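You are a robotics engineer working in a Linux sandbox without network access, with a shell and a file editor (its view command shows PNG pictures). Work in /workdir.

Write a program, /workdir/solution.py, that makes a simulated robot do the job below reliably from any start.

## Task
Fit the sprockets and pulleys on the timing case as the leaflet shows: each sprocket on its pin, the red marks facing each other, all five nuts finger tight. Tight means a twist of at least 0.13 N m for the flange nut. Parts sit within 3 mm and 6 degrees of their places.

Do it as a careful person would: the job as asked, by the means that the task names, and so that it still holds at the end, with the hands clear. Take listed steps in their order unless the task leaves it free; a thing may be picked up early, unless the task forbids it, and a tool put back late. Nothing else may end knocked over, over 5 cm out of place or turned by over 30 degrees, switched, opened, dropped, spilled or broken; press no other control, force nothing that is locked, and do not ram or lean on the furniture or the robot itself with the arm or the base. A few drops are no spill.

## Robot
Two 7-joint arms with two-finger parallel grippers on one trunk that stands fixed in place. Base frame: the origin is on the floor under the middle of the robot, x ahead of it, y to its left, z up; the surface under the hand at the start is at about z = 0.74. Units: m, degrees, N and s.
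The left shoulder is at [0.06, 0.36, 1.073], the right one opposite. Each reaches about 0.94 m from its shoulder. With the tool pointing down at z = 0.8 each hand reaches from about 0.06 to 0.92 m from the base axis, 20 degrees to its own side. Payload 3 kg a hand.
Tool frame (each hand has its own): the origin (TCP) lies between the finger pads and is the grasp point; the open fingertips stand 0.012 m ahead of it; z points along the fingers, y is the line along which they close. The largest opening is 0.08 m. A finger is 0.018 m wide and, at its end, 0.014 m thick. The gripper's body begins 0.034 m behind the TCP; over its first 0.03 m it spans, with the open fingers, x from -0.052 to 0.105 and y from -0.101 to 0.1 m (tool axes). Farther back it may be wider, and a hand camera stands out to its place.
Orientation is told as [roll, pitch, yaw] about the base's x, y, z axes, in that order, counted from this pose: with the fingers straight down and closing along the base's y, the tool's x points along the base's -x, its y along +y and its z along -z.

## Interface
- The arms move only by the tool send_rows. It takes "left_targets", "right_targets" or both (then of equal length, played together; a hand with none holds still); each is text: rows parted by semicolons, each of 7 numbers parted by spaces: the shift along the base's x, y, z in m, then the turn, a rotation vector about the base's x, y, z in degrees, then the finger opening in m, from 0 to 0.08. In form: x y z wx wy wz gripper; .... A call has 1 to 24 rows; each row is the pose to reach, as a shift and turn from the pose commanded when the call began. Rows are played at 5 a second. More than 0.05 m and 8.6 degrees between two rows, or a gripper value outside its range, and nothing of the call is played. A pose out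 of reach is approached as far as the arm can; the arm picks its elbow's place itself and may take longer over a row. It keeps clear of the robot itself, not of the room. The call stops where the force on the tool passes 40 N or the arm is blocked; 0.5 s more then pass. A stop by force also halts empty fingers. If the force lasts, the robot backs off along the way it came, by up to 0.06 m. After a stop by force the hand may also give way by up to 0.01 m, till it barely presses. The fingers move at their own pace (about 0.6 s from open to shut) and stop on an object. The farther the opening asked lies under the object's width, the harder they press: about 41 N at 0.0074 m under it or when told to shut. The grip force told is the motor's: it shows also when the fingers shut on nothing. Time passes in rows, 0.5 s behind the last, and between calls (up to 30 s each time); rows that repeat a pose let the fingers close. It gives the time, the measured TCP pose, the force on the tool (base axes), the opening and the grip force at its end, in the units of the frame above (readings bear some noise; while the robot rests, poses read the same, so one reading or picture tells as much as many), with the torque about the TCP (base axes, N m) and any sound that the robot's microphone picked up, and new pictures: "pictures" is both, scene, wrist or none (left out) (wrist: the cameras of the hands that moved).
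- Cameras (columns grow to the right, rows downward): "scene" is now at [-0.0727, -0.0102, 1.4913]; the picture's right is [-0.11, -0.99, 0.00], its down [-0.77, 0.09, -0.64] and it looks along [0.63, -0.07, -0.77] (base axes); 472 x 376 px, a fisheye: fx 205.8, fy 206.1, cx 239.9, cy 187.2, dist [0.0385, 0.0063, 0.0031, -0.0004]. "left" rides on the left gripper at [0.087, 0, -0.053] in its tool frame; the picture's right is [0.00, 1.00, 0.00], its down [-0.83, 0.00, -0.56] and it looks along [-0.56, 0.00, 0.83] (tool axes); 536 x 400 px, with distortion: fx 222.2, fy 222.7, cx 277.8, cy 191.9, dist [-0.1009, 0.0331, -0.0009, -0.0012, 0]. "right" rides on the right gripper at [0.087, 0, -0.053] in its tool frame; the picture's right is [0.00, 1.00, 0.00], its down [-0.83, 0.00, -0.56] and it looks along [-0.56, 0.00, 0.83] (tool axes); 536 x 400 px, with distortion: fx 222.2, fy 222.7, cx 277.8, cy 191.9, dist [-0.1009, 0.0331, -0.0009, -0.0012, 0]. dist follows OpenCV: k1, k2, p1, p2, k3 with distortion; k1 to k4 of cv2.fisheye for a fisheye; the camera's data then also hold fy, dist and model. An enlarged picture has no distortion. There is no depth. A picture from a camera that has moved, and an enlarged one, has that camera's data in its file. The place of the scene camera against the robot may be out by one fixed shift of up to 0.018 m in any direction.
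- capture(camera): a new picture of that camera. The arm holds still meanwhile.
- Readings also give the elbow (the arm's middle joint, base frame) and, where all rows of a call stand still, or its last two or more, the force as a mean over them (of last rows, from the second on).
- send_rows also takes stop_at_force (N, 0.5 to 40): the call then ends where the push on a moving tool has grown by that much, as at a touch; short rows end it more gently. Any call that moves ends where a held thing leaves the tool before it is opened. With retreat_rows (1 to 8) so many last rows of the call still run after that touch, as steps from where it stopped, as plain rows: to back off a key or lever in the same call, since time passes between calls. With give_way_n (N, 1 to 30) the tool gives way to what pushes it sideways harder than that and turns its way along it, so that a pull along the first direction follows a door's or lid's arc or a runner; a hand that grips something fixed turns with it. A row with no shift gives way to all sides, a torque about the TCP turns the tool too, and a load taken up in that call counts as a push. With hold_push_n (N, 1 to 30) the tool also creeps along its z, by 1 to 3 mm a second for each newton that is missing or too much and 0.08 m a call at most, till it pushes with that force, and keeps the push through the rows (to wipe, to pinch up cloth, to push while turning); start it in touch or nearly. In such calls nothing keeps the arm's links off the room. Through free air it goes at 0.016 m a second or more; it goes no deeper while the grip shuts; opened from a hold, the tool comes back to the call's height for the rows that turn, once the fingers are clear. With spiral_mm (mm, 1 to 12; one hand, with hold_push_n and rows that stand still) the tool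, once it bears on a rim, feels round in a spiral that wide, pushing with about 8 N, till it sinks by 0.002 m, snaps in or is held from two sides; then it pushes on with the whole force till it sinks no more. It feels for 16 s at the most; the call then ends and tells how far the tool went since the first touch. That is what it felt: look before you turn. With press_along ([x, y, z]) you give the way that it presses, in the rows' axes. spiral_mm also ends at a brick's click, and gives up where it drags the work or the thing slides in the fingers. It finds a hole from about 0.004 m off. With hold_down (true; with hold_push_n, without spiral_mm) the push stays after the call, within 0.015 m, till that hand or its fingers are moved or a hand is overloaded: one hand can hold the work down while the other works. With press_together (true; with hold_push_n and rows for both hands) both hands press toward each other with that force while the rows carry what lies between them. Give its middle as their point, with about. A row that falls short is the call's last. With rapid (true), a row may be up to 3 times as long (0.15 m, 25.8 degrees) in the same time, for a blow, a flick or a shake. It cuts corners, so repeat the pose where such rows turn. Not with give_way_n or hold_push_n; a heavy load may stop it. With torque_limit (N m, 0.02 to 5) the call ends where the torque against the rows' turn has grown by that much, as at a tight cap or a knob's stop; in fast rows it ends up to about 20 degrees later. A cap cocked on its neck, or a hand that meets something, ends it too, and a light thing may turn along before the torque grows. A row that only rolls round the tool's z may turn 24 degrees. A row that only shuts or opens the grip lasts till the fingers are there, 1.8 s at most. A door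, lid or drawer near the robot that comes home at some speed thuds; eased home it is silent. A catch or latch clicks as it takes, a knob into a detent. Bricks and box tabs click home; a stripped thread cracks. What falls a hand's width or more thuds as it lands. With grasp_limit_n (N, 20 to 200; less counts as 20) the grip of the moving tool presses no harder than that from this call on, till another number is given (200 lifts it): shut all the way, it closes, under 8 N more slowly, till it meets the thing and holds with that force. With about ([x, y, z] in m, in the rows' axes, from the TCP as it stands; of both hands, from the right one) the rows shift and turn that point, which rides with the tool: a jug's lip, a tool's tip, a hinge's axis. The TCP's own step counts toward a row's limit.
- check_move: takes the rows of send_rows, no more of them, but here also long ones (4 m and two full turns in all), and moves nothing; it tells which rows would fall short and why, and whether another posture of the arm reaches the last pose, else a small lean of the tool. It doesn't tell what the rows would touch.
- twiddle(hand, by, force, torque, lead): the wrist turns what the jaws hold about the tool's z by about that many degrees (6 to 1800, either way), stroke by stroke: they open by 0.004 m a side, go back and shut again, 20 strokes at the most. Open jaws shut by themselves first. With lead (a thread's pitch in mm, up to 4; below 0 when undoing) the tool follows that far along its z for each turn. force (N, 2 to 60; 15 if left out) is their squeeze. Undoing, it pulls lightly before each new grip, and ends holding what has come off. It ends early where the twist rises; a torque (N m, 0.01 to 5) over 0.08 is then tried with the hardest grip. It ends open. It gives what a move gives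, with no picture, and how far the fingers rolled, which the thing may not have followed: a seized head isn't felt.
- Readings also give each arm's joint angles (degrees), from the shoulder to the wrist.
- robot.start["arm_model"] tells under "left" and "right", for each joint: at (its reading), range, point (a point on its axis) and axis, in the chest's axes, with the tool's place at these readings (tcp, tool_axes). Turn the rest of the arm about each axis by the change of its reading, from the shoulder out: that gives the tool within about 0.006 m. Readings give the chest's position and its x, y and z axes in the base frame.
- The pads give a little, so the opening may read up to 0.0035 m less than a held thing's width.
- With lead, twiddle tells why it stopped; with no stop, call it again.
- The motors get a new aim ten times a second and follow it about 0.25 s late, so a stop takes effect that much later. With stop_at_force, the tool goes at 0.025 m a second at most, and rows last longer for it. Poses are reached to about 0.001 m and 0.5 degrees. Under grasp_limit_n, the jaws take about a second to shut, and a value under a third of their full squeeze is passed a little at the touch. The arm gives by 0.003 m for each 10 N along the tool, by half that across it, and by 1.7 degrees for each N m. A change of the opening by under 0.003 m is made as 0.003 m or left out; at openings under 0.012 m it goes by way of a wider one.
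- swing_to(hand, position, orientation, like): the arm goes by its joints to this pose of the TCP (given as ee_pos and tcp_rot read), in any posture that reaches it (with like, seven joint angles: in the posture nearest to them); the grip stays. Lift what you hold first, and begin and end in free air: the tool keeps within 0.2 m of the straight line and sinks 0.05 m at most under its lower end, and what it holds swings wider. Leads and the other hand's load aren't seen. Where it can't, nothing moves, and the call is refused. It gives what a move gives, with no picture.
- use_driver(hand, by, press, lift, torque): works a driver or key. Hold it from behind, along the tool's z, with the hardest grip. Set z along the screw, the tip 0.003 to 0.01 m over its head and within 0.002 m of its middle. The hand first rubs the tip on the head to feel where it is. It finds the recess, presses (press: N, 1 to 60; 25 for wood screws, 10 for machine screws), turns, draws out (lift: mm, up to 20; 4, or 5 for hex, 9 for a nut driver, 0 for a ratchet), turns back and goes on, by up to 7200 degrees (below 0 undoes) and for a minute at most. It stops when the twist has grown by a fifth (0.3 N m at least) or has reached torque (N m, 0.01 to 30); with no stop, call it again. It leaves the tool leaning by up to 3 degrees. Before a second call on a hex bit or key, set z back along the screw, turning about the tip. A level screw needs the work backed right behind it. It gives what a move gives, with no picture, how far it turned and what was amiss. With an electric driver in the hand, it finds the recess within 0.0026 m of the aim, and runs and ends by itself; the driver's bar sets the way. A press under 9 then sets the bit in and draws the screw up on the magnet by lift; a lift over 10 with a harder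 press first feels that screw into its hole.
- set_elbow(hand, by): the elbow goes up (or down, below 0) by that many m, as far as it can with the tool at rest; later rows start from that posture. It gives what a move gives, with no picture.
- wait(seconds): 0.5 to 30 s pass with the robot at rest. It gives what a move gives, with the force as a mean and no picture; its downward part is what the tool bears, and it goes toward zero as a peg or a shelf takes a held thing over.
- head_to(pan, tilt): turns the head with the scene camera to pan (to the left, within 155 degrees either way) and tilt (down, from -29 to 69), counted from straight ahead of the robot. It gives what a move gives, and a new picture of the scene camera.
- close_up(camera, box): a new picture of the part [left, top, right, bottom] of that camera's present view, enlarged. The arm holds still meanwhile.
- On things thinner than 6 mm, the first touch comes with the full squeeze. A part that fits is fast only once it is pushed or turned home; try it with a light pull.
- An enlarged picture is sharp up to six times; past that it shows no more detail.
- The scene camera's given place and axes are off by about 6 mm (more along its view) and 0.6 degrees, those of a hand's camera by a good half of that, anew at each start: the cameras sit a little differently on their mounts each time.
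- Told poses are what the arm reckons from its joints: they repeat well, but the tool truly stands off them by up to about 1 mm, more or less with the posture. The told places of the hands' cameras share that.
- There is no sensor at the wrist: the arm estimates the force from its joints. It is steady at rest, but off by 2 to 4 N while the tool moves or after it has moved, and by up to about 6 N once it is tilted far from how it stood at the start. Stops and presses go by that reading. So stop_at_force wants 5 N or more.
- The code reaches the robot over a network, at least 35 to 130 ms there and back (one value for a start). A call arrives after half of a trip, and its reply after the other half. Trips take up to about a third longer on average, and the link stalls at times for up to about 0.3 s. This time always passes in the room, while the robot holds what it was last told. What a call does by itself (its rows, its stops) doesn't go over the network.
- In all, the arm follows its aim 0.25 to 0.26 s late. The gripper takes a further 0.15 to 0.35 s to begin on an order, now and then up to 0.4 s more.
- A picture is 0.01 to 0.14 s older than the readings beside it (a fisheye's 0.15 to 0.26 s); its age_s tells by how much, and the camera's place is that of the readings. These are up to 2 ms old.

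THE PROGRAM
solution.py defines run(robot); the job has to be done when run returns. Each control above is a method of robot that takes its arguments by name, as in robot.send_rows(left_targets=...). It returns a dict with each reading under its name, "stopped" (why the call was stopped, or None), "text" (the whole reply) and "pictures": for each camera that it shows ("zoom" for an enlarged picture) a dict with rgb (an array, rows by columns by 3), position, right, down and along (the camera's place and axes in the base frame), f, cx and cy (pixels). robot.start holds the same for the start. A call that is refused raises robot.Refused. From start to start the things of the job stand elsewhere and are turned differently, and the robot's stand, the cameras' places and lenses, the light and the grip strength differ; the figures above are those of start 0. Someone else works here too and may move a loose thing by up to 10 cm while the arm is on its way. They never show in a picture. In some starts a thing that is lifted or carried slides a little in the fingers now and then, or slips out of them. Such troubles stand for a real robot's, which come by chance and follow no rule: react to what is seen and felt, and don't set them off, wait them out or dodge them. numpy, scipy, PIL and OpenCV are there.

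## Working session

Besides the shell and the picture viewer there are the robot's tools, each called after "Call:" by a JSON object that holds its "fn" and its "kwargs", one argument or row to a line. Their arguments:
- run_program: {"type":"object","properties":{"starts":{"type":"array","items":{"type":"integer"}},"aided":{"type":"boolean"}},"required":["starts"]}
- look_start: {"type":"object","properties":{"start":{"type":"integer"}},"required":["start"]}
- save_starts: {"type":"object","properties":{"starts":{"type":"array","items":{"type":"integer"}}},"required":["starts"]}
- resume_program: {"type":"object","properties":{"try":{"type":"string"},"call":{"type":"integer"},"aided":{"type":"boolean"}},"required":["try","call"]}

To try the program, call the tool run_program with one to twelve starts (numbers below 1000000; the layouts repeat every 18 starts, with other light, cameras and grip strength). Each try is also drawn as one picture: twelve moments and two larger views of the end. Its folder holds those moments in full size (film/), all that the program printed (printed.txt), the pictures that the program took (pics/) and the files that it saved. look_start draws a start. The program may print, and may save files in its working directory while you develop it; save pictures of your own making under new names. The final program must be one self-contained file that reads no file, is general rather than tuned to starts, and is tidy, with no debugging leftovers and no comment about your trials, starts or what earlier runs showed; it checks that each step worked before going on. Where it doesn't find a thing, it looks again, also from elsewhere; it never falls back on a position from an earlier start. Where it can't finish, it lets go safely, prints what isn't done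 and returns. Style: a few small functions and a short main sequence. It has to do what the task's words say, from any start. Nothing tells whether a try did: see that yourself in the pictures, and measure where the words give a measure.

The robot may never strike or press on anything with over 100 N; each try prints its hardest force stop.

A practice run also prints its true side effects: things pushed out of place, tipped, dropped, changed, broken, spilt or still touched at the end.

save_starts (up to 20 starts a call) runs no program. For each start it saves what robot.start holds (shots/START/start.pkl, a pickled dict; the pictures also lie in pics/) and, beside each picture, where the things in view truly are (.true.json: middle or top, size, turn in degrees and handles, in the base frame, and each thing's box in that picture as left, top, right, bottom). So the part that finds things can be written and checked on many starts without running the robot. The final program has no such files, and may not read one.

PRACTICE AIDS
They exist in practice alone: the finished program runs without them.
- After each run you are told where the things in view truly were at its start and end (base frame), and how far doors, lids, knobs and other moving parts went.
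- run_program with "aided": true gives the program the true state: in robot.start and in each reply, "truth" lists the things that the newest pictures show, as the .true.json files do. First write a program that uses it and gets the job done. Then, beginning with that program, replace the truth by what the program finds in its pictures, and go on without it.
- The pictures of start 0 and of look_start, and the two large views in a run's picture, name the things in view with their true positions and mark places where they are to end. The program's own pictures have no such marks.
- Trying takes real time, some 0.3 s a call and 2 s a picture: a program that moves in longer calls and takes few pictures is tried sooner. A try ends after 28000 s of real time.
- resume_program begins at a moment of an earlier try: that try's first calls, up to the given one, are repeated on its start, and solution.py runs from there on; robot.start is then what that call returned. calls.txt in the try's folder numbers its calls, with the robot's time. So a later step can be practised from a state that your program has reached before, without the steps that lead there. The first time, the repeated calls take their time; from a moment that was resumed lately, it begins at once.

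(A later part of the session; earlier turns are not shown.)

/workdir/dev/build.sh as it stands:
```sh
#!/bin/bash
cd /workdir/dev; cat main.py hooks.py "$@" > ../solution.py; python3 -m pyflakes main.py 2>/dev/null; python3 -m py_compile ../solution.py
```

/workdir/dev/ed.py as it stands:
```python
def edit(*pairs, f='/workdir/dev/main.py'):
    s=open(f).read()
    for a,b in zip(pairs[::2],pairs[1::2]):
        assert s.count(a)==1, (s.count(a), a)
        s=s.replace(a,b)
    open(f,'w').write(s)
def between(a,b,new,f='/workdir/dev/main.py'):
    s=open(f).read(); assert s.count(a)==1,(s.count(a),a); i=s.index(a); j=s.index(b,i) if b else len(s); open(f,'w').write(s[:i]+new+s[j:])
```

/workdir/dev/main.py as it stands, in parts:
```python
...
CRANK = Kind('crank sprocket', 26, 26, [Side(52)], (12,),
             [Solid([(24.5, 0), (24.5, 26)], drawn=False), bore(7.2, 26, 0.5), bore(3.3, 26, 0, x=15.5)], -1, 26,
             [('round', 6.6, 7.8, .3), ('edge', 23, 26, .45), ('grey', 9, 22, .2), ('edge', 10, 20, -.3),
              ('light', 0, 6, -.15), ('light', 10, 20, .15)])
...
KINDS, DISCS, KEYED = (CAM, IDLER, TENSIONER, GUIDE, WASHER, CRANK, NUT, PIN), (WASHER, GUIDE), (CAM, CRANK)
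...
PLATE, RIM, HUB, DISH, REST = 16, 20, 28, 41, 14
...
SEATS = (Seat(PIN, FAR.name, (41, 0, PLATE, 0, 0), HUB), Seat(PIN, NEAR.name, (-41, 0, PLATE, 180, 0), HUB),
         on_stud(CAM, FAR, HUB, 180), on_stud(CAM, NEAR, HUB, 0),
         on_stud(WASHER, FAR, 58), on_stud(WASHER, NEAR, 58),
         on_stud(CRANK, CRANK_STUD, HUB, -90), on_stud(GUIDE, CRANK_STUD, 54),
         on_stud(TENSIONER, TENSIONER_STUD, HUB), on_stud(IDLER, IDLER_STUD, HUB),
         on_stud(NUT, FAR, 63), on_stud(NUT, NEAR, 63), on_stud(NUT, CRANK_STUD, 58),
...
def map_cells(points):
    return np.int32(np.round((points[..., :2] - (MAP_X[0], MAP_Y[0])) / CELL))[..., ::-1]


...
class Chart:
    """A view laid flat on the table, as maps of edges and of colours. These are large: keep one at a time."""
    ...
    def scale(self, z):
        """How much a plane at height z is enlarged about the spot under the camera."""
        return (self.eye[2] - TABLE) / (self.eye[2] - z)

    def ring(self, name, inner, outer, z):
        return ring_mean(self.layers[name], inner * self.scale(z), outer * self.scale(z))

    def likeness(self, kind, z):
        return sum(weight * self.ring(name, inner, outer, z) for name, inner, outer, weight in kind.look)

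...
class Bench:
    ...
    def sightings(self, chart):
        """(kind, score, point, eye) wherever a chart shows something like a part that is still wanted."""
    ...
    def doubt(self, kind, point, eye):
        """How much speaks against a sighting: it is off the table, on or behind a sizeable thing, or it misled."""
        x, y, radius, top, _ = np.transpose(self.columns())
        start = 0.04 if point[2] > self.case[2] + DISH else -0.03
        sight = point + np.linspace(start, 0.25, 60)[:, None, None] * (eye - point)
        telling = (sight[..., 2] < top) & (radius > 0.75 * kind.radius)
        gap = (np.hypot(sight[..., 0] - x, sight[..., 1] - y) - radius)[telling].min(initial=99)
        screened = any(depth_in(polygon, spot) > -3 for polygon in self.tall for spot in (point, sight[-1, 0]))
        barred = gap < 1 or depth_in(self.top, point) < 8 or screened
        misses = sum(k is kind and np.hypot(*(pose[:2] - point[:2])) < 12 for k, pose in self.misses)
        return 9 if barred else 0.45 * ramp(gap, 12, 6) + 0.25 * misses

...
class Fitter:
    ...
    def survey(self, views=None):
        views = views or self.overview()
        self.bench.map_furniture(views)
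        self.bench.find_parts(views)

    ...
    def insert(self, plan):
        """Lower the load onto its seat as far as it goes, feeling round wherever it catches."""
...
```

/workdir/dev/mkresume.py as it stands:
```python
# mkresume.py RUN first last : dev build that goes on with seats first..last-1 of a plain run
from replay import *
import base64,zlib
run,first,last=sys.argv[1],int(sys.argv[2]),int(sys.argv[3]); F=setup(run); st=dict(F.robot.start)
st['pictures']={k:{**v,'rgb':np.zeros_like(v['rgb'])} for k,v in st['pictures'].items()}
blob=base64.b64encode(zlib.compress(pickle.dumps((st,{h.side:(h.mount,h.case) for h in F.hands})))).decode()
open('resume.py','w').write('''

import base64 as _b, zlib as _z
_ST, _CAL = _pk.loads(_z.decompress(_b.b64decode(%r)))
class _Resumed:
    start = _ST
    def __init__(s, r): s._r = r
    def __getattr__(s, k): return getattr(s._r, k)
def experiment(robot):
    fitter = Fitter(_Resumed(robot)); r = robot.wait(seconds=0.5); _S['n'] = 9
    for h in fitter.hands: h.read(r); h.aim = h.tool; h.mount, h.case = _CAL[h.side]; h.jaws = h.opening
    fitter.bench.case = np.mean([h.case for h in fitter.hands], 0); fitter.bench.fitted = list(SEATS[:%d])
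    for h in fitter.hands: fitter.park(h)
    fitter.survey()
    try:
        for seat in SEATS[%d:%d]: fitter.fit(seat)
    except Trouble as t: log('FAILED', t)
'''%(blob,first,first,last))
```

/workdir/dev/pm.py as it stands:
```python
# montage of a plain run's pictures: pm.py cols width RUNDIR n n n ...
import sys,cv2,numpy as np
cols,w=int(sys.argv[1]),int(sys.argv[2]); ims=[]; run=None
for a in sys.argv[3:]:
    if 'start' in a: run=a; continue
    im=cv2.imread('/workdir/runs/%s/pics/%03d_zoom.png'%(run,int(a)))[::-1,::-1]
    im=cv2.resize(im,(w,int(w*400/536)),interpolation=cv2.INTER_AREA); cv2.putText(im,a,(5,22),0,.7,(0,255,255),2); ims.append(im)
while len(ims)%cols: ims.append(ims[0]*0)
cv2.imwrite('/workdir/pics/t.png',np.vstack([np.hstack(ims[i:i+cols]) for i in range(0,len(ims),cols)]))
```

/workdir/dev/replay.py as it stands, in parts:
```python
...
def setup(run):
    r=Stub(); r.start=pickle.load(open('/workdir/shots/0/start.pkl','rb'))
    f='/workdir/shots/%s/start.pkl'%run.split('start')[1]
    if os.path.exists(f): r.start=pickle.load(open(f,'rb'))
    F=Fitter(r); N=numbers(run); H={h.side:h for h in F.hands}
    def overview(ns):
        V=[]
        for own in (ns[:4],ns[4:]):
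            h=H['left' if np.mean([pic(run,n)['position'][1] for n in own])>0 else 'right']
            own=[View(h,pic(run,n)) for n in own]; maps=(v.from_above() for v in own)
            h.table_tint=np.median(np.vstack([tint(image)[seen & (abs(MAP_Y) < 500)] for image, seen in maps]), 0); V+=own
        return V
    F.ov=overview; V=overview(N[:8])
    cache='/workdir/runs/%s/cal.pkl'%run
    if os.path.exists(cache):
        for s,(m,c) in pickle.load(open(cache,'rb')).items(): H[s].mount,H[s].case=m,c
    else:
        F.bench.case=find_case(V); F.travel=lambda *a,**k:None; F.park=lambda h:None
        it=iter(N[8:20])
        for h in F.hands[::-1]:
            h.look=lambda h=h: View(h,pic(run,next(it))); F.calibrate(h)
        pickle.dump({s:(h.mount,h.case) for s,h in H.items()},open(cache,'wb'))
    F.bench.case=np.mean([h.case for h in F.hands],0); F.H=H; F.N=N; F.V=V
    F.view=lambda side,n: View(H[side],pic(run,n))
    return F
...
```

```bash
cd /workdir/dev; sed -i 's/it=iter(N\[8:20\])/F.bench.map_furniture(V); it=iter(N[8:30])/' replay.py; cat > /tmp/s253.py <<'EOF'
import sys; sys.path.insert(0,'/workdir/dev')
from replay import *
run='048_start253'; F=setup(run); B=F.bench; print(B.case,[h.case for h in F.hands])
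B.fitted=list(SEATS[:6])
for ns in ([261,263,265,268,272,274,276,278],[292,294,296,298,303,305,307,309],[325,327,329,331,336,338,340,342]):
    V=F.ov(ns); F.survey(V)
    print(' '.join('%s(%.0f,%.0f,%.0f)'%(p.kind.name[:5],*p.pose[:3]) for p in B.loose))
    loose=B.loose; B.loose=[p for p in loose if KINDS.index(p.kind)<KINDS.index(CRANK)]
    for n,v in zip(ns,V):
        for k,val,pt,eye in B.sightings(Chart(v)):
            if k is CRANK: print('  ',n,round(float(val),2),pt,'doubt',B.doubt(k,pt,eye))
        c=Chart(v); z=B.case[2]+26
        L=c.likeness(CRANK,z); R=c.ring('table',31,45,z)
        p=c.eye+(np.array([545,-370,778.])-c.eye)*c.scale(778); col,row=map_cells(p)
        if c.layers['seen'][row,col]:
            w=(slice(row-10,row+11),slice(col-10,col+11)); print('     true',n,'likeness',L[w].max().round(2),'table',R[row,col].round(2))
EOF
python /tmp/s253.py; python pm.py 3 640 048_start253 272 274 276 278 303 309
```

```text
[609.92  63.25 740.2    0.04   0.  ] [array([609.05,  63.78, 741.13,   0.08,   0.  ]), array([610.8 ,  62.72, 739.27,  -0.01,   0.  ])]
idler(585,-347,740) tensi(387,-35,740) belt (681,-449,754) crank(639,45,781) flang(771,-299,740) flang(460,-75,740) flang(653,-261,740) flang(717,-562,740) flang(691,-146,740)
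   261 0.86 [639.48  44.91 782.2 ] doubt 0.0
   261 0.84 [675.32  96.43 782.2 ] doubt 0.0
   261 0.78 [577.87  85.23 782.2 ] doubt 0.29548573
   261 0.77 [543.15  32.59 782.2 ] doubt 0.4240049
   261 0.76 [518.51  62.83 782.2 ] doubt 0.0
   261 0.74 [540.91  95.31 782.2 ] doubt 0.0
   261 0.66 [640.6   84.11 782.2 ] doubt 0.0
   261 0.6 [676.44  30.35 782.2 ] doubt 0.45
   261 0.53 [552.11  62.83 782.2 ] doubt 9
   261 0.52 [501.71  82.99 782.2 ] doubt 0.0
   261 0.51 [688.76  68.43 782.2 ] doubt 9
   261 0.5 [559.95  43.79 782.2 ] doubt 9
   261 0.49 [583.47  42.67 782.2 ] doubt 0.45
   261 0.49 [507.31  94.19 782.2 ] doubt 0.0
   261 0.48 [510.67  32.59 782.2 ] doubt 0.0
   261 0.47 [685.4   43.79 782.2 ] doubt 9
   261 0.47 [618.2   82.99 782.2 ] doubt 0.0
   261 0.46 [667.48  57.23 782.2 ] doubt 9
   261 0.46 [615.96  56.11 782.2 ] doubt 0.0
   261 0.45 [537.55 -44.7  782.2 ] doubt 0.0
   261 0.45 [574.51  61.71 782.2 ] doubt 9
   261 0.43 [671.96 -12.21 782.2 ] doubt 0.0
   261 0.43 [615.96  47.15 782.2 ] doubt 0.0
   261 0.43 [665.24 -58.14 782.2 ] doubt 0.0
   261 0.41 [622.68 104.28 782.2 ] doubt 0.0
   261 0.41 [646.2  107.64 782.2 ] doubt 0.0
   261 0.4 [619.32  35.95 782.2 ] doubt 0.0
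   261 0.4 [600.27 106.52 782.2 ] doubt 0.0
   261 0.4 [704.44  68.43 782.2 ] doubt 0.45
   261 0.4 [670.84 -35.74 782.2 ] doubt 0.0
   263 0.71 [676.58  96.54 782.2 ] doubt 0.0
   263 0.7 [638.5   84.22 782.2 ] doubt 0.0
   263 0.68 [700.1   65.18 782.2 ] doubt 0.27510506
   263 0.66 [639.62  43.9  782.2 ] doubt 0.35478836
   263 0.59 [677.7   30.46 782.2 ] doubt 0.45
   263 0.49 [667.62  53.98 782.2 ] doubt 9
   263 0.46 [984.7  164.66 766.2 ] doubt 9
   263 0.45 [617.22 106.62 782.2 ] doubt 0.0
   263 0.44 [805.8 109.7 766.2] doubt 9
   263 0.44 [691.14  92.06 782.2 ] doubt 0.0
   263 0.42 [629.54  71.9  782.2 ] doubt 0.0
   263 0.42 [688.9 -12.1 782.2] doubt 0.0
   263 0.42 [602.66  87.58 782.2 ] doubt 0.0
   263 0.41 [628.42  56.22 782.2 ] doubt 0.0
   263 0.41 [696.74  79.74 782.2 ] doubt 0.03136202
   263 0.41 [604.9   23.74 782.2 ] doubt 0.0
   263 0.41 [984.7  541.16 766.2 ] doubt 0.0
   263 0.41 [942.61 142.44 766.2 ] doubt 9
   263 0.41 [612.74 116.7  782.2 ] doubt 0.0
   263 0.4 [662.02  41.66 782.2 ] doubt 9
   263 0.4 [660.9  99.9 782.2] doubt 0.0
   263 0.4 [897.01 144.78 766.2 ] doubt 9
   263 0.4 [639.62 107.74 782.2 ] doubt 0.0
   263 0.4 [648.58 111.1  782.2 ] doubt 0.0
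   265 0.45 [984.69 624.85 766.2 ] doubt 9
   265 0.4 [984.69 313.81 766.2 ] doubt 0.0
   272 0.89 [580.59  43.82 782.2 ] doubt 0.26412523
   272 0.86 [675.76  30.39 782.2 ] doubt 0.0
   272 0.83 [520.13  61.74 782.2 ] doubt 0.0
   272 0.78 [543.64  30.39 782.2 ] doubt 0.0
   272 0.77 [638.81  81.89 782.2 ] doubt 0.0
   272 0.65 [641.05  42.7  782.2 ] doubt 0.0
   272 0.62 [541.4   93.09 782.2 ] doubt 0.45
   272 0.55 [675.76  96.45 782.2 ] doubt 0.45
   272 0.52 [ 601.86 -161.07  782.2 ] doubt 0.0
   272 0.51 [611.94  40.47 782.2 ] doubt 0.0
   272 0.51 [503.33  42.7  782.2 ] doubt 0.0
   272 0.5 [562.68  69.58 782.2 ] doubt 9
   272 0.5 [508.93  30.39 782.2 ] doubt 0.0
   272 0.48 [689.2   60.62 782.2 ] doubt 9
   272 0.47 [665.68 -69.26 782.2 ] doubt 0.0
   272 0.47 [684.72  74.05 782.2 ] doubt 9
   272 0.46 [667.92  70.7  782.2 ] doubt 9
   272 0.44 [ 675.19 -441.05  766.2 ] doubt 9
   272 0.44 [583.95  85.25 782.2 ] doubt 0.45
   272 0.44 [568.27  13.59 782.2 ] doubt 0.0
   272 0.44 [ 623.14 -144.28  782.2 ] doubt 0.0
   272 0.43 [ 574.99 -156.59  782.2 ] doubt 0.0
   272 0.43 [650.01  60.62 782.2 ] doubt 0.41584983
   272 0.43 [ 586.34 -344.02  766.2 ] doubt 9
   272 0.42 [648.89  14.71 782.2 ] doubt 0.0
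   272 0.42 [617.54  65.1  782.2 ] doubt 0.0
   272 0.42 [703.75  60.62 782.2 ] doubt 0.45
   272 0.41 [538.04 -84.94 782.2 ] doubt 0.0
   272 0.41 [618.66  83.01 782.2 ] doubt 0.0
   272 0.41 [630.97  21.43 782.2 ] doubt 0.0
   272 0.41 [589.55  67.34 782.2 ] doubt 0.45
   272 0.41 [658.97 -87.17 782.2 ] doubt 0.0
   272 0.41 [513.41  -4.32 782.2 ] doubt 0.0
   272 0.4 [508.93  10.23 782.2 ] doubt 0.0
   272 0.4 [655.61  48.3  782.2 ] doubt 0.31957164
   272 0.4 [650.01 -82.7  782.2 ] doubt 0.0
   272 0.4 [535.8  -32.31 782.2 ] doubt 0.0
   272 0.4 [544.76 -25.59 782.2 ] doubt 0.0
     true 272 likeness 0.38 table 0.71
   274 0.78 [700.61  61.69 782.2 ] doubt 0.20700389
   274 0.73 [640.16  41.54 782.2 ] doubt 0.0
   274 0.69 [678.22  30.35 782.2 ] doubt 0.0
   274 0.63 [669.27  69.53 782.2 ] doubt 9
   274 0.62 [641.28  80.73 782.2 ] doubt 0.45
   274 0.52 [ 794.41 -144.13  766.2 ] doubt 9
   274 0.5 [ 614.41 -158.86  782.2 ] doubt 0.0
   274 0.49 [693.9   13.55 782.2 ] doubt 0.0
   274 0.46 [965.08 252.17 766.2 ] doubt 9
   274 0.46 [678.22  95.28 782.2 ] doubt 0.45
   274 0.46 [650.23  12.43 782.2 ] doubt 0.0
   274 0.44 [613.29  90.8  782.2 ] doubt 0.0
   274 0.43 [689.42 -33.47 782.2 ] doubt 0.0
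   274 0.43 [ 795.58 -106.72  766.2 ] doubt 9
   274 0.43 [681.58  76.25 782.2 ] doubt 9
   274 0.43 [678.22 -88.33 782.2 ] doubt 0.0
   274 0.43 [683.82  43.78 782.2 ] doubt 0.42566478
   274 0.42 [628.96  23.63 782.2 ] doubt 0.0
   274 0.41 [709.57  31.47 782.2 ] doubt 0.0
   274 0.4 [ 664.79 -105.12  782.2 ] doubt 0.0
   274 0.4 [802.59  34.73 766.2 ] doubt 9
   276 0.47 [ 679.81 -446.46  766.2 ] doubt 9
   276 0.45 [ 945.19 -572.72  766.2 ] doubt 9
   276 0.42 [ 615.47 -197.98  782.2 ] doubt 0.0
   276 0.42 [ 914.8  -603.11  766.2 ] doubt 9
   276 0.41 [ 793.21 -137.83  766.2 ] doubt 9
   276 0.41 [ 960.39 -568.04  766.2 ] doubt 9
   276 0.4 [ 984.94 -610.13  766.2 ] doubt 9
   276 0.4 [ 934.67 -544.66  766.2 ] doubt 9
   278 0.78 [ 544.26 -373.95  766.2 ] doubt 0.0
   278 0.59 [ 601.87 -171.08  782.2 ] doubt 0.0
   278 0.52 [665.68 -80.41 782.2 ] doubt 0.0
   278 0.51 [ 582.84 -193.47  782.2 ] doubt 0.0
   278 0.5 [ 582.84 -344.72  766.2 ] doubt 9
   278 0.47 [ 674.02 -447.59  766.2 ] doubt 9
   278 0.44 [647.77 -90.48 782.2 ] doubt 0.0
   278 0.44 [ 605.23 -185.64  782.2 ] doubt 0.0
   278 0.44 [662.32 -99.44 782.2 ] doubt 0.0
   278 0.43 [ 575.   -176.68  782.2 ] doubt 0.0
   278 0.41 [ 646.65 -125.18  782.2 ] doubt 0.0
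     true 278 likeness 0.78 table 0.79
idler(585,-348,740) tensi(386,-35,740) belt (681,-448,754) crank(542,32,781) flang(693,-143,740) flang(459,-76,740) flang(715,-563,740) flang(769,-300,740) flang(649,-263,740)
   292 0.89 [542.24  32.25 782.2 ] doubt 0.0
   292 0.86 [541.12  96.09 782.2 ] doubt 0.0
   292 0.71 [519.84  63.61 782.2 ] doubt 0.0
   292 0.64 [640.79  44.57 782.2 ] doubt 0.0
   292 0.58 [579.2   87.13 782.2 ] doubt 0.45
   292 0.57 [ 598.24 -152.53  782.2 ] doubt 0.0
   292 0.57 [640.79  83.77 782.2 ] doubt 0.0
   292 0.51 [617.27  47.93 782.2 ] doubt 0.0
   292 0.5 [582.56  42.33 782.2 ] doubt 0.45
   292 0.49 [570.24  50.17 782.2 ] doubt 9
   292 0.49 [494.08  63.61 782.2 ] doubt 0.0
   292 0.48 [554.56  64.73 782.2 ] doubt 9
   292 0.48 [617.27  81.53 782.2 ] doubt 0.0
   292 0.47 [494.08  72.57 782.2 ] doubt 0.0
   292 0.45 [501.92  45.69 782.2 ] doubt 0.0
   292 0.44 [505.28  88.25 782.2 ] doubt 0.0
   292 0.44 [ 603.84 -168.21  782.2 ] doubt 0.0
   292 0.43 [575.84  62.49 782.2 ] doubt 9
   292 0.43 [ 572.48 -144.69  782.2 ] doubt 0.0
   292 0.43 [ 618.39 -132.37  782.2 ] doubt 0.0
   292 0.42 [506.4    8.74 782.2 ] doubt 0.0
   292 0.41 [536.64  71.45 782.2 ] doubt 0.45
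   292 0.41 [641.91 -56.22 782.2 ] doubt 0.0
   292 0.41 [531.04 -73.02 782.2 ] doubt 0.0
   294 0.74 [638.81  83.77 782.2 ] doubt 0.0
   294 0.74 [676.9   32.23 782.2 ] doubt 0.45
   294 0.72 [676.9   96.09 782.2 ] doubt 0.14998272
   294 0.72 [517.82  62.48 782.2 ] doubt 0.07113388
   294 0.71 [638.81  43.44 782.2 ] doubt 0.0
   294 0.68 [540.22  96.09 782.2 ] doubt 0.0
   294 0.67 [542.46  31.11 782.2 ] doubt 0.28902748
   294 0.67 [701.55  64.72 782.2 ] doubt 0.45
   294 0.66 [580.56  44.56 782.2 ] doubt 0.31904334
   294 0.63 [579.44  84.89 782.2 ] doubt 0.12874146
   294 0.63 [551.43  61.36 782.2 ] doubt 9
   294 0.52 [ 791.58 -108.51  766.2 ] doubt 9
   294 0.52 [675.78  61.36 782.2 ] doubt 9
   294 0.47 [679.14  72.56 782.2 ] doubt 9
   294 0.46 [554.79 100.57 782.2 ] doubt 0.0
   294 0.44 [627.61  97.21 782.2 ] doubt 0.0
   294 0.44 [610.8   99.45 782.2 ] doubt 0.0
   294 0.44 [658.98  62.48 782.2 ] doubt 9
   294 0.44 [618.65  44.56 782.2 ] doubt 0.0
   294 0.43 [792.75  80.95 766.2 ] doubt 9
   294 0.43 [675.78  49.04 782.2 ] doubt 9
   294 0.42 [570.47  97.21 782.2 ] doubt 0.0
   294 0.42 [599.6   98.33 782.2 ] doubt 0.0
   294 0.42 [548.07 -75.32 782.2 ] doubt 0.0
   294 0.42 [527.9    5.35 782.2 ] doubt 0.0
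   294 0.42 [590.64  73.68 782.2 ] doubt 0.0
   294 0.41 [607.44  29.99 782.2 ] doubt 0.0
   294 0.41 [ 792.75 -145.93  766.2 ] doubt 9
   294 0.4 [598.48 110.65 782.2 ] doubt 0.0
   294 0.4 [657.86 -92.12 782.2 ] doubt 0.0
   294 0.4 [541.34  -5.86 782.2 ] doubt 0.0
   294 0.4 [661.22 100.57 782.2 ] doubt 0.0
   298 0.84 [578.28  85.78 782.2 ] doubt 0.0
   298 0.7 [638.77  45.45 782.2 ] doubt 0.0
   298 0.55 [542.43  93.62 782.2 ] doubt 0.0
   298 0.49 [572.68  56.65 782.2 ] doubt 9
   298 0.47 [605.16  93.62 782.2 ] doubt 0.0
   298 0.46 [617.49  73.45 782.2 ] doubt 0.0
   298 0.45 [625.33 121.63 782.2 ] doubt 0.0
   298 0.45 [507.52  86.25 766.2 ] doubt 9
   298 0.44 [555.87  80.17 782.2 ] doubt 0.3211195
   298 0.44 [526.23 107.3  766.2 ] doubt 9
   298 0.43 [659.56 115.48 766.2 ] doubt 9
   298 0.43 [610.77 113.78 782.2 ] doubt 0.0
   298 0.42 [536.83  72.33 782.2 ] doubt 0.02976859
   298 0.42 [616.37  53.29 782.2 ] doubt 0.0
   298 0.42 [601.08 117.82 766.2 ] doubt 0.0
   298 0.42 [515.54  94.74 782.2 ] doubt 0.0
   298 0.42 [588.36  62.25 782.2 ] doubt 0.45
   298 0.42 [617.49  43.2  782.2 ] doubt 0.0
   298 0.42 [571.56 114.9  782.2 ] doubt 0.0
   298 0.42 [580.52 113.78 782.2 ] doubt 0.0
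   298 0.41 [587.05 117.82 766.2 ] doubt 0.034196842
   298 0.41 [562.59 116.02 782.2 ] doubt 0.0
   303 0.86 [579.63  42.33 782.2 ] doubt 0.09788068
   303 0.72 [638.97  81.52 782.2 ] doubt 0.0
   303 0.67 [520.3   61.37 782.2 ] doubt 0.0
   303 0.64 [543.81  32.26 782.2 ] doubt 0.0
   303 0.59 [ 598.67 -164.78  782.2 ] doubt 0.0
   303 0.53 [ 546.28 -380.88  766.2 ] doubt 0.0
   303 0.53 [605.38  28.9  782.2 ] doubt 0.0
   303 0.51 [541.57  93.83 782.2 ] doubt 0.44360444
   303 0.49 [ 576.28 -179.34  782.2 ] doubt 0.0
   303 0.48 [500.15  38.97 782.2 ] doubt 0.0
   303 0.48 [651.29  56.89 782.2 ] doubt 0.015394131
   303 0.48 [ 672.53 -442.84  766.2 ] doubt 9
   303 0.47 [570.68  75.92 782.2 ] doubt 9
   303 0.46 [642.33 -78.58 782.2 ] doubt 0.0
   303 0.45 [ 621.06 -149.11  782.2 ] doubt 0.0
   303 0.45 [ 584.86 -344.64  766.2 ] doubt 9
   303 0.45 [539.33  54.65 782.2 ] doubt 0.34238744
   303 0.44 [617.7   52.41 782.2 ] doubt 0.0
   303 0.44 [558.36  83.76 782.2 ] doubt 9
   303 0.44 [661.36 -72.98 782.2 ] doubt 0.0
   303 0.43 [618.82  75.92 782.2 ] doubt 0.0
   303 0.43 [650.17 -89.77 782.2 ] doubt 0.0
   303 0.42 [622.18  23.3  782.2 ] doubt 0.0
   303 0.42 [528.14 -77.46 782.2 ] doubt 0.0
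   303 0.42 [509.1   22.18 782.2 ] doubt 0.0
   303 0.42 [540.45   8.75 782.2 ] doubt 0.0
   303 0.42 [535.97 -59.55 782.2 ] doubt 0.0
   303 0.41 [530.37 -39.39 782.2 ] doubt 0.0
   303 0.41 [576.28  13.22 782.2 ] doubt 0.0
   303 0.41 [555.    10.99 782.2 ] doubt 0.0
   303 0.41 [559.48  63.6  782.2 ] doubt 9
   303 0.41 [619.94  66.96 782.2 ] doubt 0.0
   303 0.4 [630.01   8.75 782.2 ] doubt 0.0
   303 0.4 [511.34  31.14 782.2 ] doubt 0.0
   303 0.4 [516.94 -39.39 782.2 ] doubt 0.0
     true 303 likeness 0.53 table 0.71
   305 0.79 [677.27  31.18 782.2 ] doubt 0.0
   305 0.71 [641.44  42.37 782.2 ] doubt 0.0
   305 0.69 [700.78  61.41 782.2 ] doubt 0.36702305
   305 0.61 [ 607.84 -165.9   782.2 ] doubt 0.0
   305 0.58 [675.03  74.85 782.2 ] doubt 9
   305 0.5 [545.14 -58.4  782.2 ] doubt 0.0
   305 0.48 [622.4   28.94 782.2 ] doubt 0.0
   305 0.48 [568.65   8.78 782.2 ] doubt 0.0
   305 0.48 [685.11   9.9  782.2 ] doubt 0.0
   305 0.47 [644.79  12.14 782.2 ] doubt 0.0
   305 0.46 [588.81  21.1  782.2 ] doubt 0.0
   305 0.45 [ 791.77 -144.74  766.2 ] doubt 9
   305 0.45 [ 633.6  -152.46  782.2 ] doubt 0.0
   305 0.45 [657.11   8.78 782.2 ] doubt 0.0
   305 0.44 [ 678.37 -442.86  766.2 ] doubt 9
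   305 0.44 [671.67 -92.   782.2 ] doubt 0.0
   305 0.43 [537.3   11.02 782.2 ] doubt 0.0
   305 0.43 [683.99 -38.25 782.2 ] doubt 0.0
   305 0.42 [677.27 -67.36 782.2 ] doubt 0.0
   305 0.42 [ 584.84 -342.32  766.2 ] doubt 9
   305 0.41 [662.71  45.73 782.2 ] doubt 0.45
   305 0.41 [545.14 -78.56 782.2 ] doubt 0.0
     true 305 likeness 0.35 table 0.82
   307 0.79 [ 539.25 -371.14  766.2 ] doubt 0.0
   307 0.52 [ 678.36 -449.47  766.2 ] doubt 9
   307 0.51 [ 586.01 -346.6   766.2 ] doubt 9
   307 0.42 [ 944.89 -537.14  766.2 ] doubt 9
   307 0.41 [ 561.46 -359.45  766.2 ] doubt 9
     true 307 likeness 0.79 table 0.67
   309 0.77 [ 546.28 -371.07  766.2 ] doubt 0.27231327
   309 0.6 [ 591.87 -182.87  766.2 ] doubt 9
   309 0.59 [ 598.66 -173.68  782.2 ] doubt 0.0
   309 0.49 [ 583.69 -345.35  766.2 ] doubt 9
   309 0.48 [ 672.53 -449.39  766.2 ] doubt 9
   309 0.46 [ 602.02 -188.23  782.2 ] doubt 0.0
     true 309 likeness 0.77 table 0.64
idler(585,-347,740) tensi(387,-35,740) belt (680,-449,754) crank(580,43,781) flang(770,-300,740) flang(716,-562,740) flang(460,-75,740) flang(653,-262,740) flang(692,-146,740)
   325 0.98 [580.27  43.02 782.2 ] doubt 0.16244827
   325 0.8 [519.83  62.04 782.2 ] doubt 0.0
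   325 0.76 [676.51  30.71 782.2 ] doubt 0.0
   325 0.75 [639.58  82.19 782.2 ] doubt 0.0
   325 0.71 [544.45  31.83 782.2 ] doubt 0.0
   325 0.56 [541.1   92.26 782.2 ] doubt 0.45
   325 0.54 [ 602.65 -165.15  782.2 ] doubt 0.0
   325 0.52 [ 602.65 -174.1   782.2 ] doubt 0.0
   325 0.51 [641.82  44.14 782.2 ] doubt 0.0
   325 0.5 [675.39  96.74 782.2 ] doubt 9
   325 0.49 [504.16  41.9  782.2 ] doubt 0.0
   325 0.49 [500.81  50.85 782.2 ] doubt 0.0
   325 0.49 [665.32 -71.14 782.2 ] doubt 0.0
   325 0.48 [543.33   9.44 782.2 ] doubt 0.0
   325 0.48 [ 674.05 -441.87  766.2 ] doubt 9
   325 0.48 [569.07  72.12 782.2 ] doubt 9
   325 0.47 [609.36  34.06 782.2 ] doubt 0.0
   325 0.46 [694.42  65.4  782.2 ] doubt 9
   325 0.46 [686.59  75.47 782.2 ] doubt 9
   325 0.46 [669.8   73.23 782.2 ] doubt 9
   325 0.45 [509.76  22.87 782.2 ] doubt 0.0
   325 0.44 [555.64  63.16 782.2 ] doubt 9
   325 0.44 [ 580.27 -177.46  782.2 ] doubt 0.0
   325 0.44 [ 545.48 -382.26  766.2 ] doubt 0.0
   325 0.44 [657.49 -89.04 782.2 ] doubt 0.0
   325 0.43 [651.89  57.57 782.2 ] doubt 0.3070199
   325 0.43 [617.2   82.19 782.2 ] doubt 0.0
   325 0.43 [667.56 -44.28 782.2 ] doubt 0.0
   325 0.42 [663.08  46.37 782.2 ] doubt 0.3885909
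   325 0.42 [539.98  51.97 782.2 ] doubt 0.45
   325 0.42 [618.32  66.52 782.2 ] doubt 0.0
   325 0.42 [ 586.39 -343.69  766.2 ] doubt 9
   325 0.42 [623.91  29.59 782.2 ] doubt 0.0
   325 0.41 [534.38 -36.44 782.2 ] doubt 0.0
   325 0.41 [588.1  88.9 782.2] doubt 0.45
   325 0.41 [ 623.91 -149.48  782.2 ] doubt 0.0
   325 0.41 [579.15  17.28 782.2 ] doubt 0.0
   325 0.41 [510.88  -6.23 782.2 ] doubt 0.0
   325 0.4 [537.74 -57.71 782.2 ] doubt 0.0
   325 0.4 [ 645.18 -108.07  782.2 ] doubt 0.0
   325 0.4 [543.33 -27.49 782.2 ] doubt 0.0
     true 325 likeness 0.44 table 0.75
   327 0.77 [700.33  61.99 782.2 ] doubt 0.2922904
   327 0.76 [639.89  41.85 782.2 ] doubt 0.0
   327 0.73 [581.68  42.97 782.2 ] doubt 0.0
   327 0.72 [677.94  30.65 782.2 ] doubt 0.0
   327 0.65 [ 610.79 -162.98  782.2 ] doubt 0.0
   327 0.63 [671.23  70.95 782.2 ] doubt 9
   327 0.61 [639.89  81.02 782.2 ] doubt 0.40949878
   327 0.52 [ 794.47 -142.71  766.2 ] doubt 9
   327 0.49 [596.24  23.94 782.2 ] doubt 0.0
   327 0.48 [663.39   7.15 782.2 ] doubt 0.0
   327 0.47 [649.96  11.63 782.2 ] doubt 0.0
   327 0.47 [626.46  23.94 782.2 ] doubt 0.0
   327 0.46 [ 982.66 -278.3   766.2 ] doubt 9
   327 0.45 [680.18 -73.44 782.2 ] doubt 0.0
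   327 0.45 [577.21  13.86 782.2 ] doubt 0.0
   327 0.44 [677.94  97.81 782.2 ] doubt 0.45
   327 0.44 [ 637.65 -158.51  782.2 ] doubt 0.0
   327 0.44 [685.78  10.51 782.2 ] doubt 0.0
   327 0.44 [686.9 -36.5 782.2] doubt 0.0
   327 0.43 [675.71 -90.23 782.2 ] doubt 0.0
   327 0.42 [ 584.08 -342.58  766.2 ] doubt 9
   327 0.41 [800.32  50.15 766.2 ] doubt 9
   327 0.4 [663.39  42.97 782.2 ] doubt 0.45
   327 0.4 [ 661.15 -109.26  782.2 ] doubt 0.0
   329 0.5 [ 584.06 -345.73  766.2 ] doubt 9
   329 0.47 [ 678.74 -448.59  766.2 ] doubt 9
   329 0.43 [ 960.43 -550.28  766.2 ] doubt 9
   329 0.42 [ 974.45 -549.11  766.2 ] doubt 9
   329 0.42 [ 789.78 -141.18  766.2 ] doubt 9
   329 0.42 [ 951.08 -557.29  766.2 ] doubt 9
   329 0.41 [ 980.3  -521.05  766.2 ] doubt 9
   329 0.4 [ 934.71 -542.09  766.2 ] doubt 9
   331 0.8 [ 544.31 -372.58  766.2 ] doubt 0.0
   331 0.59 [ 600.41 -171.98  782.2 ] doubt 0.0
   331 0.52 [ 592.23 -182.06  766.2 ] doubt 9
   331 0.52 [664.21 -81.32 782.2 ] doubt 0.0
   331 0.49 [ 582.88 -344.53  766.2 ] doubt 9
   331 0.47 [ 672.88 -448.56  766.2 ] doubt 9
   331 0.45 [ 659.73 -102.58  782.2 ] doubt 0.0
   331 0.44 [ 603.77 -186.53  782.2 ] doubt 0.0
   331 0.44 [645.18 -92.51 782.2 ] doubt 0.0
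   331 0.41 [ 644.06 -128.33  782.2 ] doubt 0.0
     true 331 likeness 0.8 table 0.7
   336 0.83 [542.87  33.2  782.2 ] doubt 0.26238784
   336 0.8 [639.19  44.4  782.2 ] doubt 0.0
   336 0.8 [540.63  95.91 782.2 ] doubt 0.0
   336 0.77 [518.24  63.43 782.2 ] doubt 0.0
   336 0.76 [675.03  97.03 782.2 ] doubt 0.0
   336 0.75 [578.71  85.83 782.2 ] doubt 0.42114103
   336 0.69 [676.15  32.08 782.2 ] doubt 0.45
   336 0.55 [640.31  83.59 782.2 ] doubt 0.0
   336 0.54 [615.67  47.76 782.2 ] doubt 0.0
   336 0.54 [ 598.87 -151.59  782.2 ] doubt 0.0
   336 0.53 [ 602.23 -168.39  782.2 ] doubt 0.0
   336 0.52 [688.46  71.27 782.2 ] doubt 9
   336 0.52 [552.95  64.55 782.2 ] doubt 9
   336 0.51 [502.56  85.83 782.2 ] doubt 0.0
   336 0.5 [564.15  46.64 782.2 ] doubt 9
   336 0.49 [498.08  74.63 782.2 ] doubt 0.0
   336 0.49 [580.95  44.4  782.2 ] doubt 9
   336 0.48 [690.7   46.64 782.2 ] doubt 9
   336 0.48 [669.43  60.07 782.2 ] doubt 9
   336 0.47 [615.67  81.35 782.2 ] doubt 0.0
   336 0.46 [512.64  34.32 782.2 ] doubt 0.0
   336 0.45 [615.67  65.67 782.2 ] doubt 0.0
   336 0.45 [501.44  44.4  782.2 ] doubt 0.0
   336 0.43 [650.39  66.79 782.2 ] doubt 0.36938527
   336 0.42 [574.23  67.91 782.2 ] doubt 9
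   336 0.42 [510.4   11.92 782.2 ] doubt 0.0
   336 0.42 [615.67 100.39 782.2 ] doubt 0.0
   336 0.41 [686.22  60.07 782.2 ] doubt 9
   336 0.41 [530.56 -65.36 782.2 ] doubt 0.0
   336 0.41 [536.16 -46.32 782.2 ] doubt 0.0
   336 0.41 [597.75 105.99 782.2 ] doubt 0.0
   336 0.41 [668.31 -37.36 782.2 ] doubt 0.0
   336 0.4 [666.07 -22.8  782.2 ] doubt 0.0
   336 0.4 [ 620.15 -129.19  782.2 ] doubt 0.0
   338 0.7 [638.24  83.53 782.2 ] doubt 0.0
   338 0.69 [676.32  96.97 782.2 ] doubt 0.0
   338 0.67 [578.88  45.45 782.2 ] doubt 0.3685508
   338 0.67 [639.36  43.21 782.2 ] doubt 0.14174536
   338 0.67 [699.84  64.49 782.2 ] doubt 0.44778833
   338 0.65 [578.88  84.65 782.2 ] doubt 0.0
   338 0.64 [677.44  30.89 782.2 ] doubt 0.45
   338 0.53 [ 791.86 -108.65  766.2 ] doubt 9
   338 0.53 [669.6   57.77 782.2 ] doubt 9
   338 0.47 [ 794.2  -146.07  766.2 ] doubt 9
   338 0.45 [614.72 102.57 782.2 ] doubt 0.0
   338 0.44 [661.76 100.33 782.2 ] doubt 0.0
   338 0.43 [906.45 155.6  766.2 ] doubt 9
   338 0.43 [595.68 113.77 782.2 ] doubt 0.0
   338 0.42 [982.45 187.17 766.2 ] doubt 0.0
   338 0.41 [683.04  48.81 782.2 ] doubt 9
   338 0.41 [982.45 495.86 766.2 ] doubt 0.0
   338 0.41 [955.56 156.77 766.2 ] doubt 9
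   338 0.41 [802.39  97.14 766.2 ] doubt 9
   338 0.4 [611.36  33.13 782.2 ] doubt 0.0
   338 0.4 [599.04  89.13 782.2 ] doubt 0.0
   340 0.42 [982.47 597.02 766.2 ] doubt 0.0
   342 0.63 [676.26  95.61 782.2 ] doubt 0.0
   342 0.45 [629.23 122.48 782.2 ] doubt 0.0
   342 0.42 [614.67 116.88 782.2 ] doubt 0.0
   342 0.41 [659.85 114.12 766.2 ] doubt 9
```

View /workdir/pics/t.png

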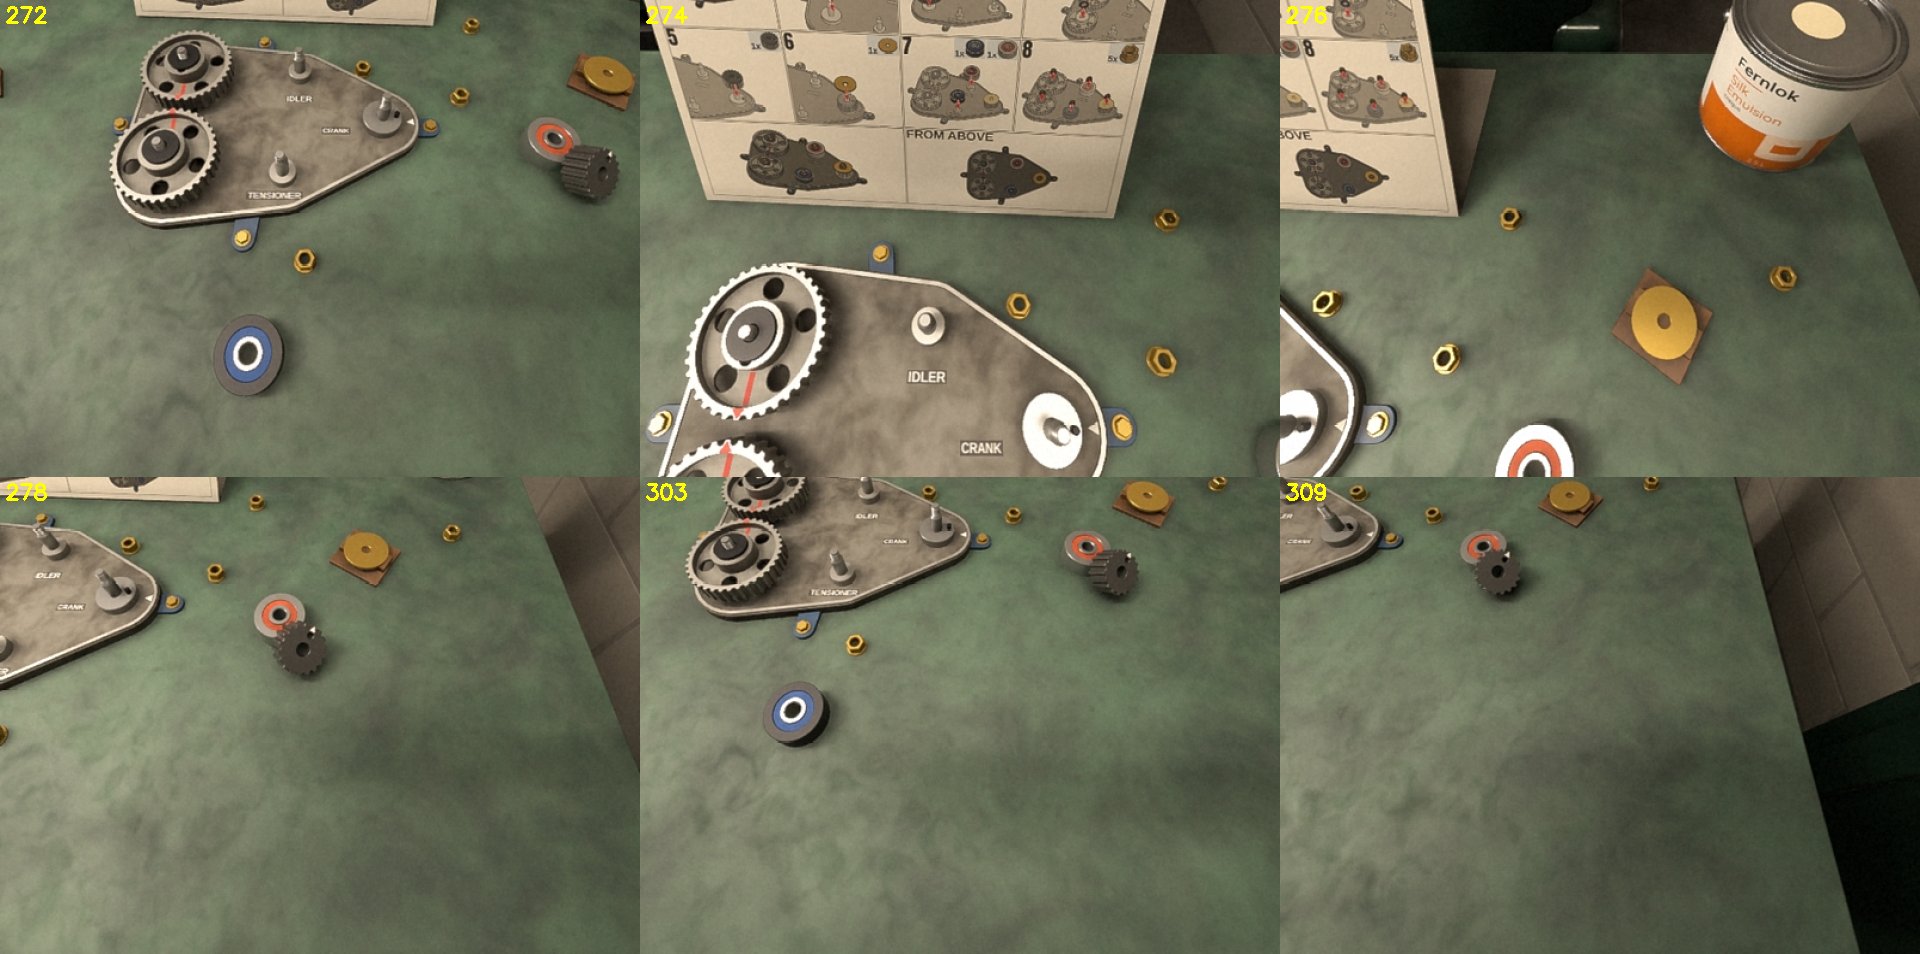

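```bash
cd /workdir/dev; python - <<'EOF'
from ed import *
edit('''        start = 0.04 if point[2] > self.case[2] + DISH else -0.03
''','''        start = 0.04 if point[2] > self.case[2] + DISH + kind.level - 1 else -0.03
''')
EOF
cat > /tmp/s253.py <<'EOF'
import sys; sys.path.insert(0,'/workdir/dev')
from replay import *
run='048_start253'; F=setup(run); B=F.bench
B.fitted=list(SEATS[:6])
for ns in ([261,263,265,268,272,274,276,278],[292,294,296,298,303,305,307,309],[325,327,329,331,336,338,340,342]):
    V=F.ov(ns); F.survey(V)
    print(' '.join('%s(%.0f,%.0f,%.0f)'%(p.kind.name[:5],*p.pose[:3]) for p in B.loose))
EOF
python /tmp/s253.py; sed -n '196,226p' ../runs/048_start253/calls.txt | tr '\n' ';'; python mkresume.py 048_start253 6 7; ./build.sh resume.py
```

```text
idler(585,-347,740) tensi(387,-35,740) belt (681,-449,754) crank(544,-374,740) flang(771,-299,740) flang(460,-75,740) flang(653,-261,740) flang(717,-562,740) flang(691,-146,740)
idler(585,-348,740) tensi(386,-35,740) belt (681,-448,754) crank(539,-371,740) flang(693,-143,740) flang(459,-76,740) flang(715,-563,740) flang(769,-300,740) flang(649,-263,740)
idler(585,-347,740) tensi(387,-35,740) belt (680,-449,754) crank(544,-373,740) flang(770,-300,740) flang(716,-562,740) flang(460,-75,740) flang(653,-262,740) flang(692,-146,740)
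196 339.3 s send_rows;197 339.4 s close_up;198 341.0 s send_rows;199 342.8 s send_rows;200 344.8 s send_rows;201 346.2 s send_rows;202 348.0 s send_rows;203 350.1 s send_rows;204 351.1 s send_rows;205 352.5 s send_rows;206 353.3 s send_rows;207 355.9 s send_rows;208 359.7 s send_rows;209 359.8 s close_up;210 365.6 s send_rows;211 365.6 s close_up;212 372.5 s send_rows;213 374.1 s send_rows;214 375.5 s send_rows;215 376.9 s send_rows;216 378.7 s send_rows;217 379.7 s send_rows;218 381.5 s send_rows;219 383.3 s send_rows;220 385.3 s send_rows;221 386.7 s send_rows;222 389.9 s send_rows;223 392.7 s send_rows;224 392.8 s close_up;225 395.2 s send_rows;226 395.3 s close_up;
```

Call:
{"fn": "resume_program", "kwargs": {
  "try": "runs/048_start253",
  "call": 222
}}

```text
start 253: the program ran to its end; ended at 488 s after 54 calls; force stops 1, the hardest at 40 N; side effects: none; picture: runs/050_start253/film.png
truly, at the start (base frame, m): drive pin middle [0.62, 0.517, 0.752], turned 141.0 degrees; cam sprocket middle [0.44, 0.337, 0.755], turned -178.0 degrees; sprocket washer middle [0.642, 0.384, 0.756], turned -67.0 degrees; drive pin middle [0.732, 0.048, 0.752], turned 96.0 degrees; cam sprocket middle [0.672, 0.198, 0.755], turned 90.0 degrees; sprocket washer middle [0.664, 0.333, 0.756], turned -67.0 degrees; crank sprocket middle [0.449, -0.454, 0.753], turned 7.0 degrees; belt guide middle [0.681, -0.448, 0.756], turned -124.0 degrees; idler pulley middle [0.581, -0.349, 0.753], turned -89.0 degrees; tensioner pulley middle [0.386, -0.036, 0.753], turned -54.0 degrees; flange nut middle [0.718, -0.565, 0.746], turned 177.0 degrees; flange nut middle [0.694, -0.146, 0.746], turned -64.0 degrees; flange nut middle [0.772, -0.302, 0.746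], turned -5.0 degrees; flange nut middle [0.653, -0.264, 0.746], turned -2.0 degrees; flange nut middle [0.462, -0.079, 0.746], turned -55.0 degrees; pin rack middle [0.55, 0.345, 0.748], turned -90.0 degrees
truly, at the end (base frame, m): drive pin middle [0.569, 0.063, 0.768], turned -57.0 degrees; cam sprocket middle [0.553, 0.063, 0.783], turned 2.0 degrees; sprocket washer middle [0.553, 0.062, 0.8], turned -93.0 degrees; drive pin middle [0.651, 0.063, 0.768], turned 106.0 degrees; cam sprocket middle [0.667, 0.063, 0.783], turned -180.0 degrees; sprocket washer middle [0.667, 0.063, 0.8], turned -70.0 degrees; crank sprocket middle [0.61, -0.162, 0.781], turned -88.0 degrees; belt guide middle [0.681, -0.448, 0.756], turned -124.0 degrees; idler pulley middle [0.585, -0.348, 0.753], turned -87.0 degrees; tensioner pulley middle [0.386, -0.036, 0.753], turned -54.0 degrees; flange nut middle [0.694, -0.146, 0.746], turned -64.0 degrees; flange nut middle [0.772, -0.302, 0.746], turned -5.0 degrees; flange nut middle [0.653, -0.264, 0.746], turned -2.0 degrees; flange nut middle [0.462, -0.079, 0.746], turned -55.0 degrees; timing leaflet middle [0.878, -0.042, 0.873], turned -92.0 degrees; guide rest middle [0.681, -0.448, 0.747], turned -124.0 degrees
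```

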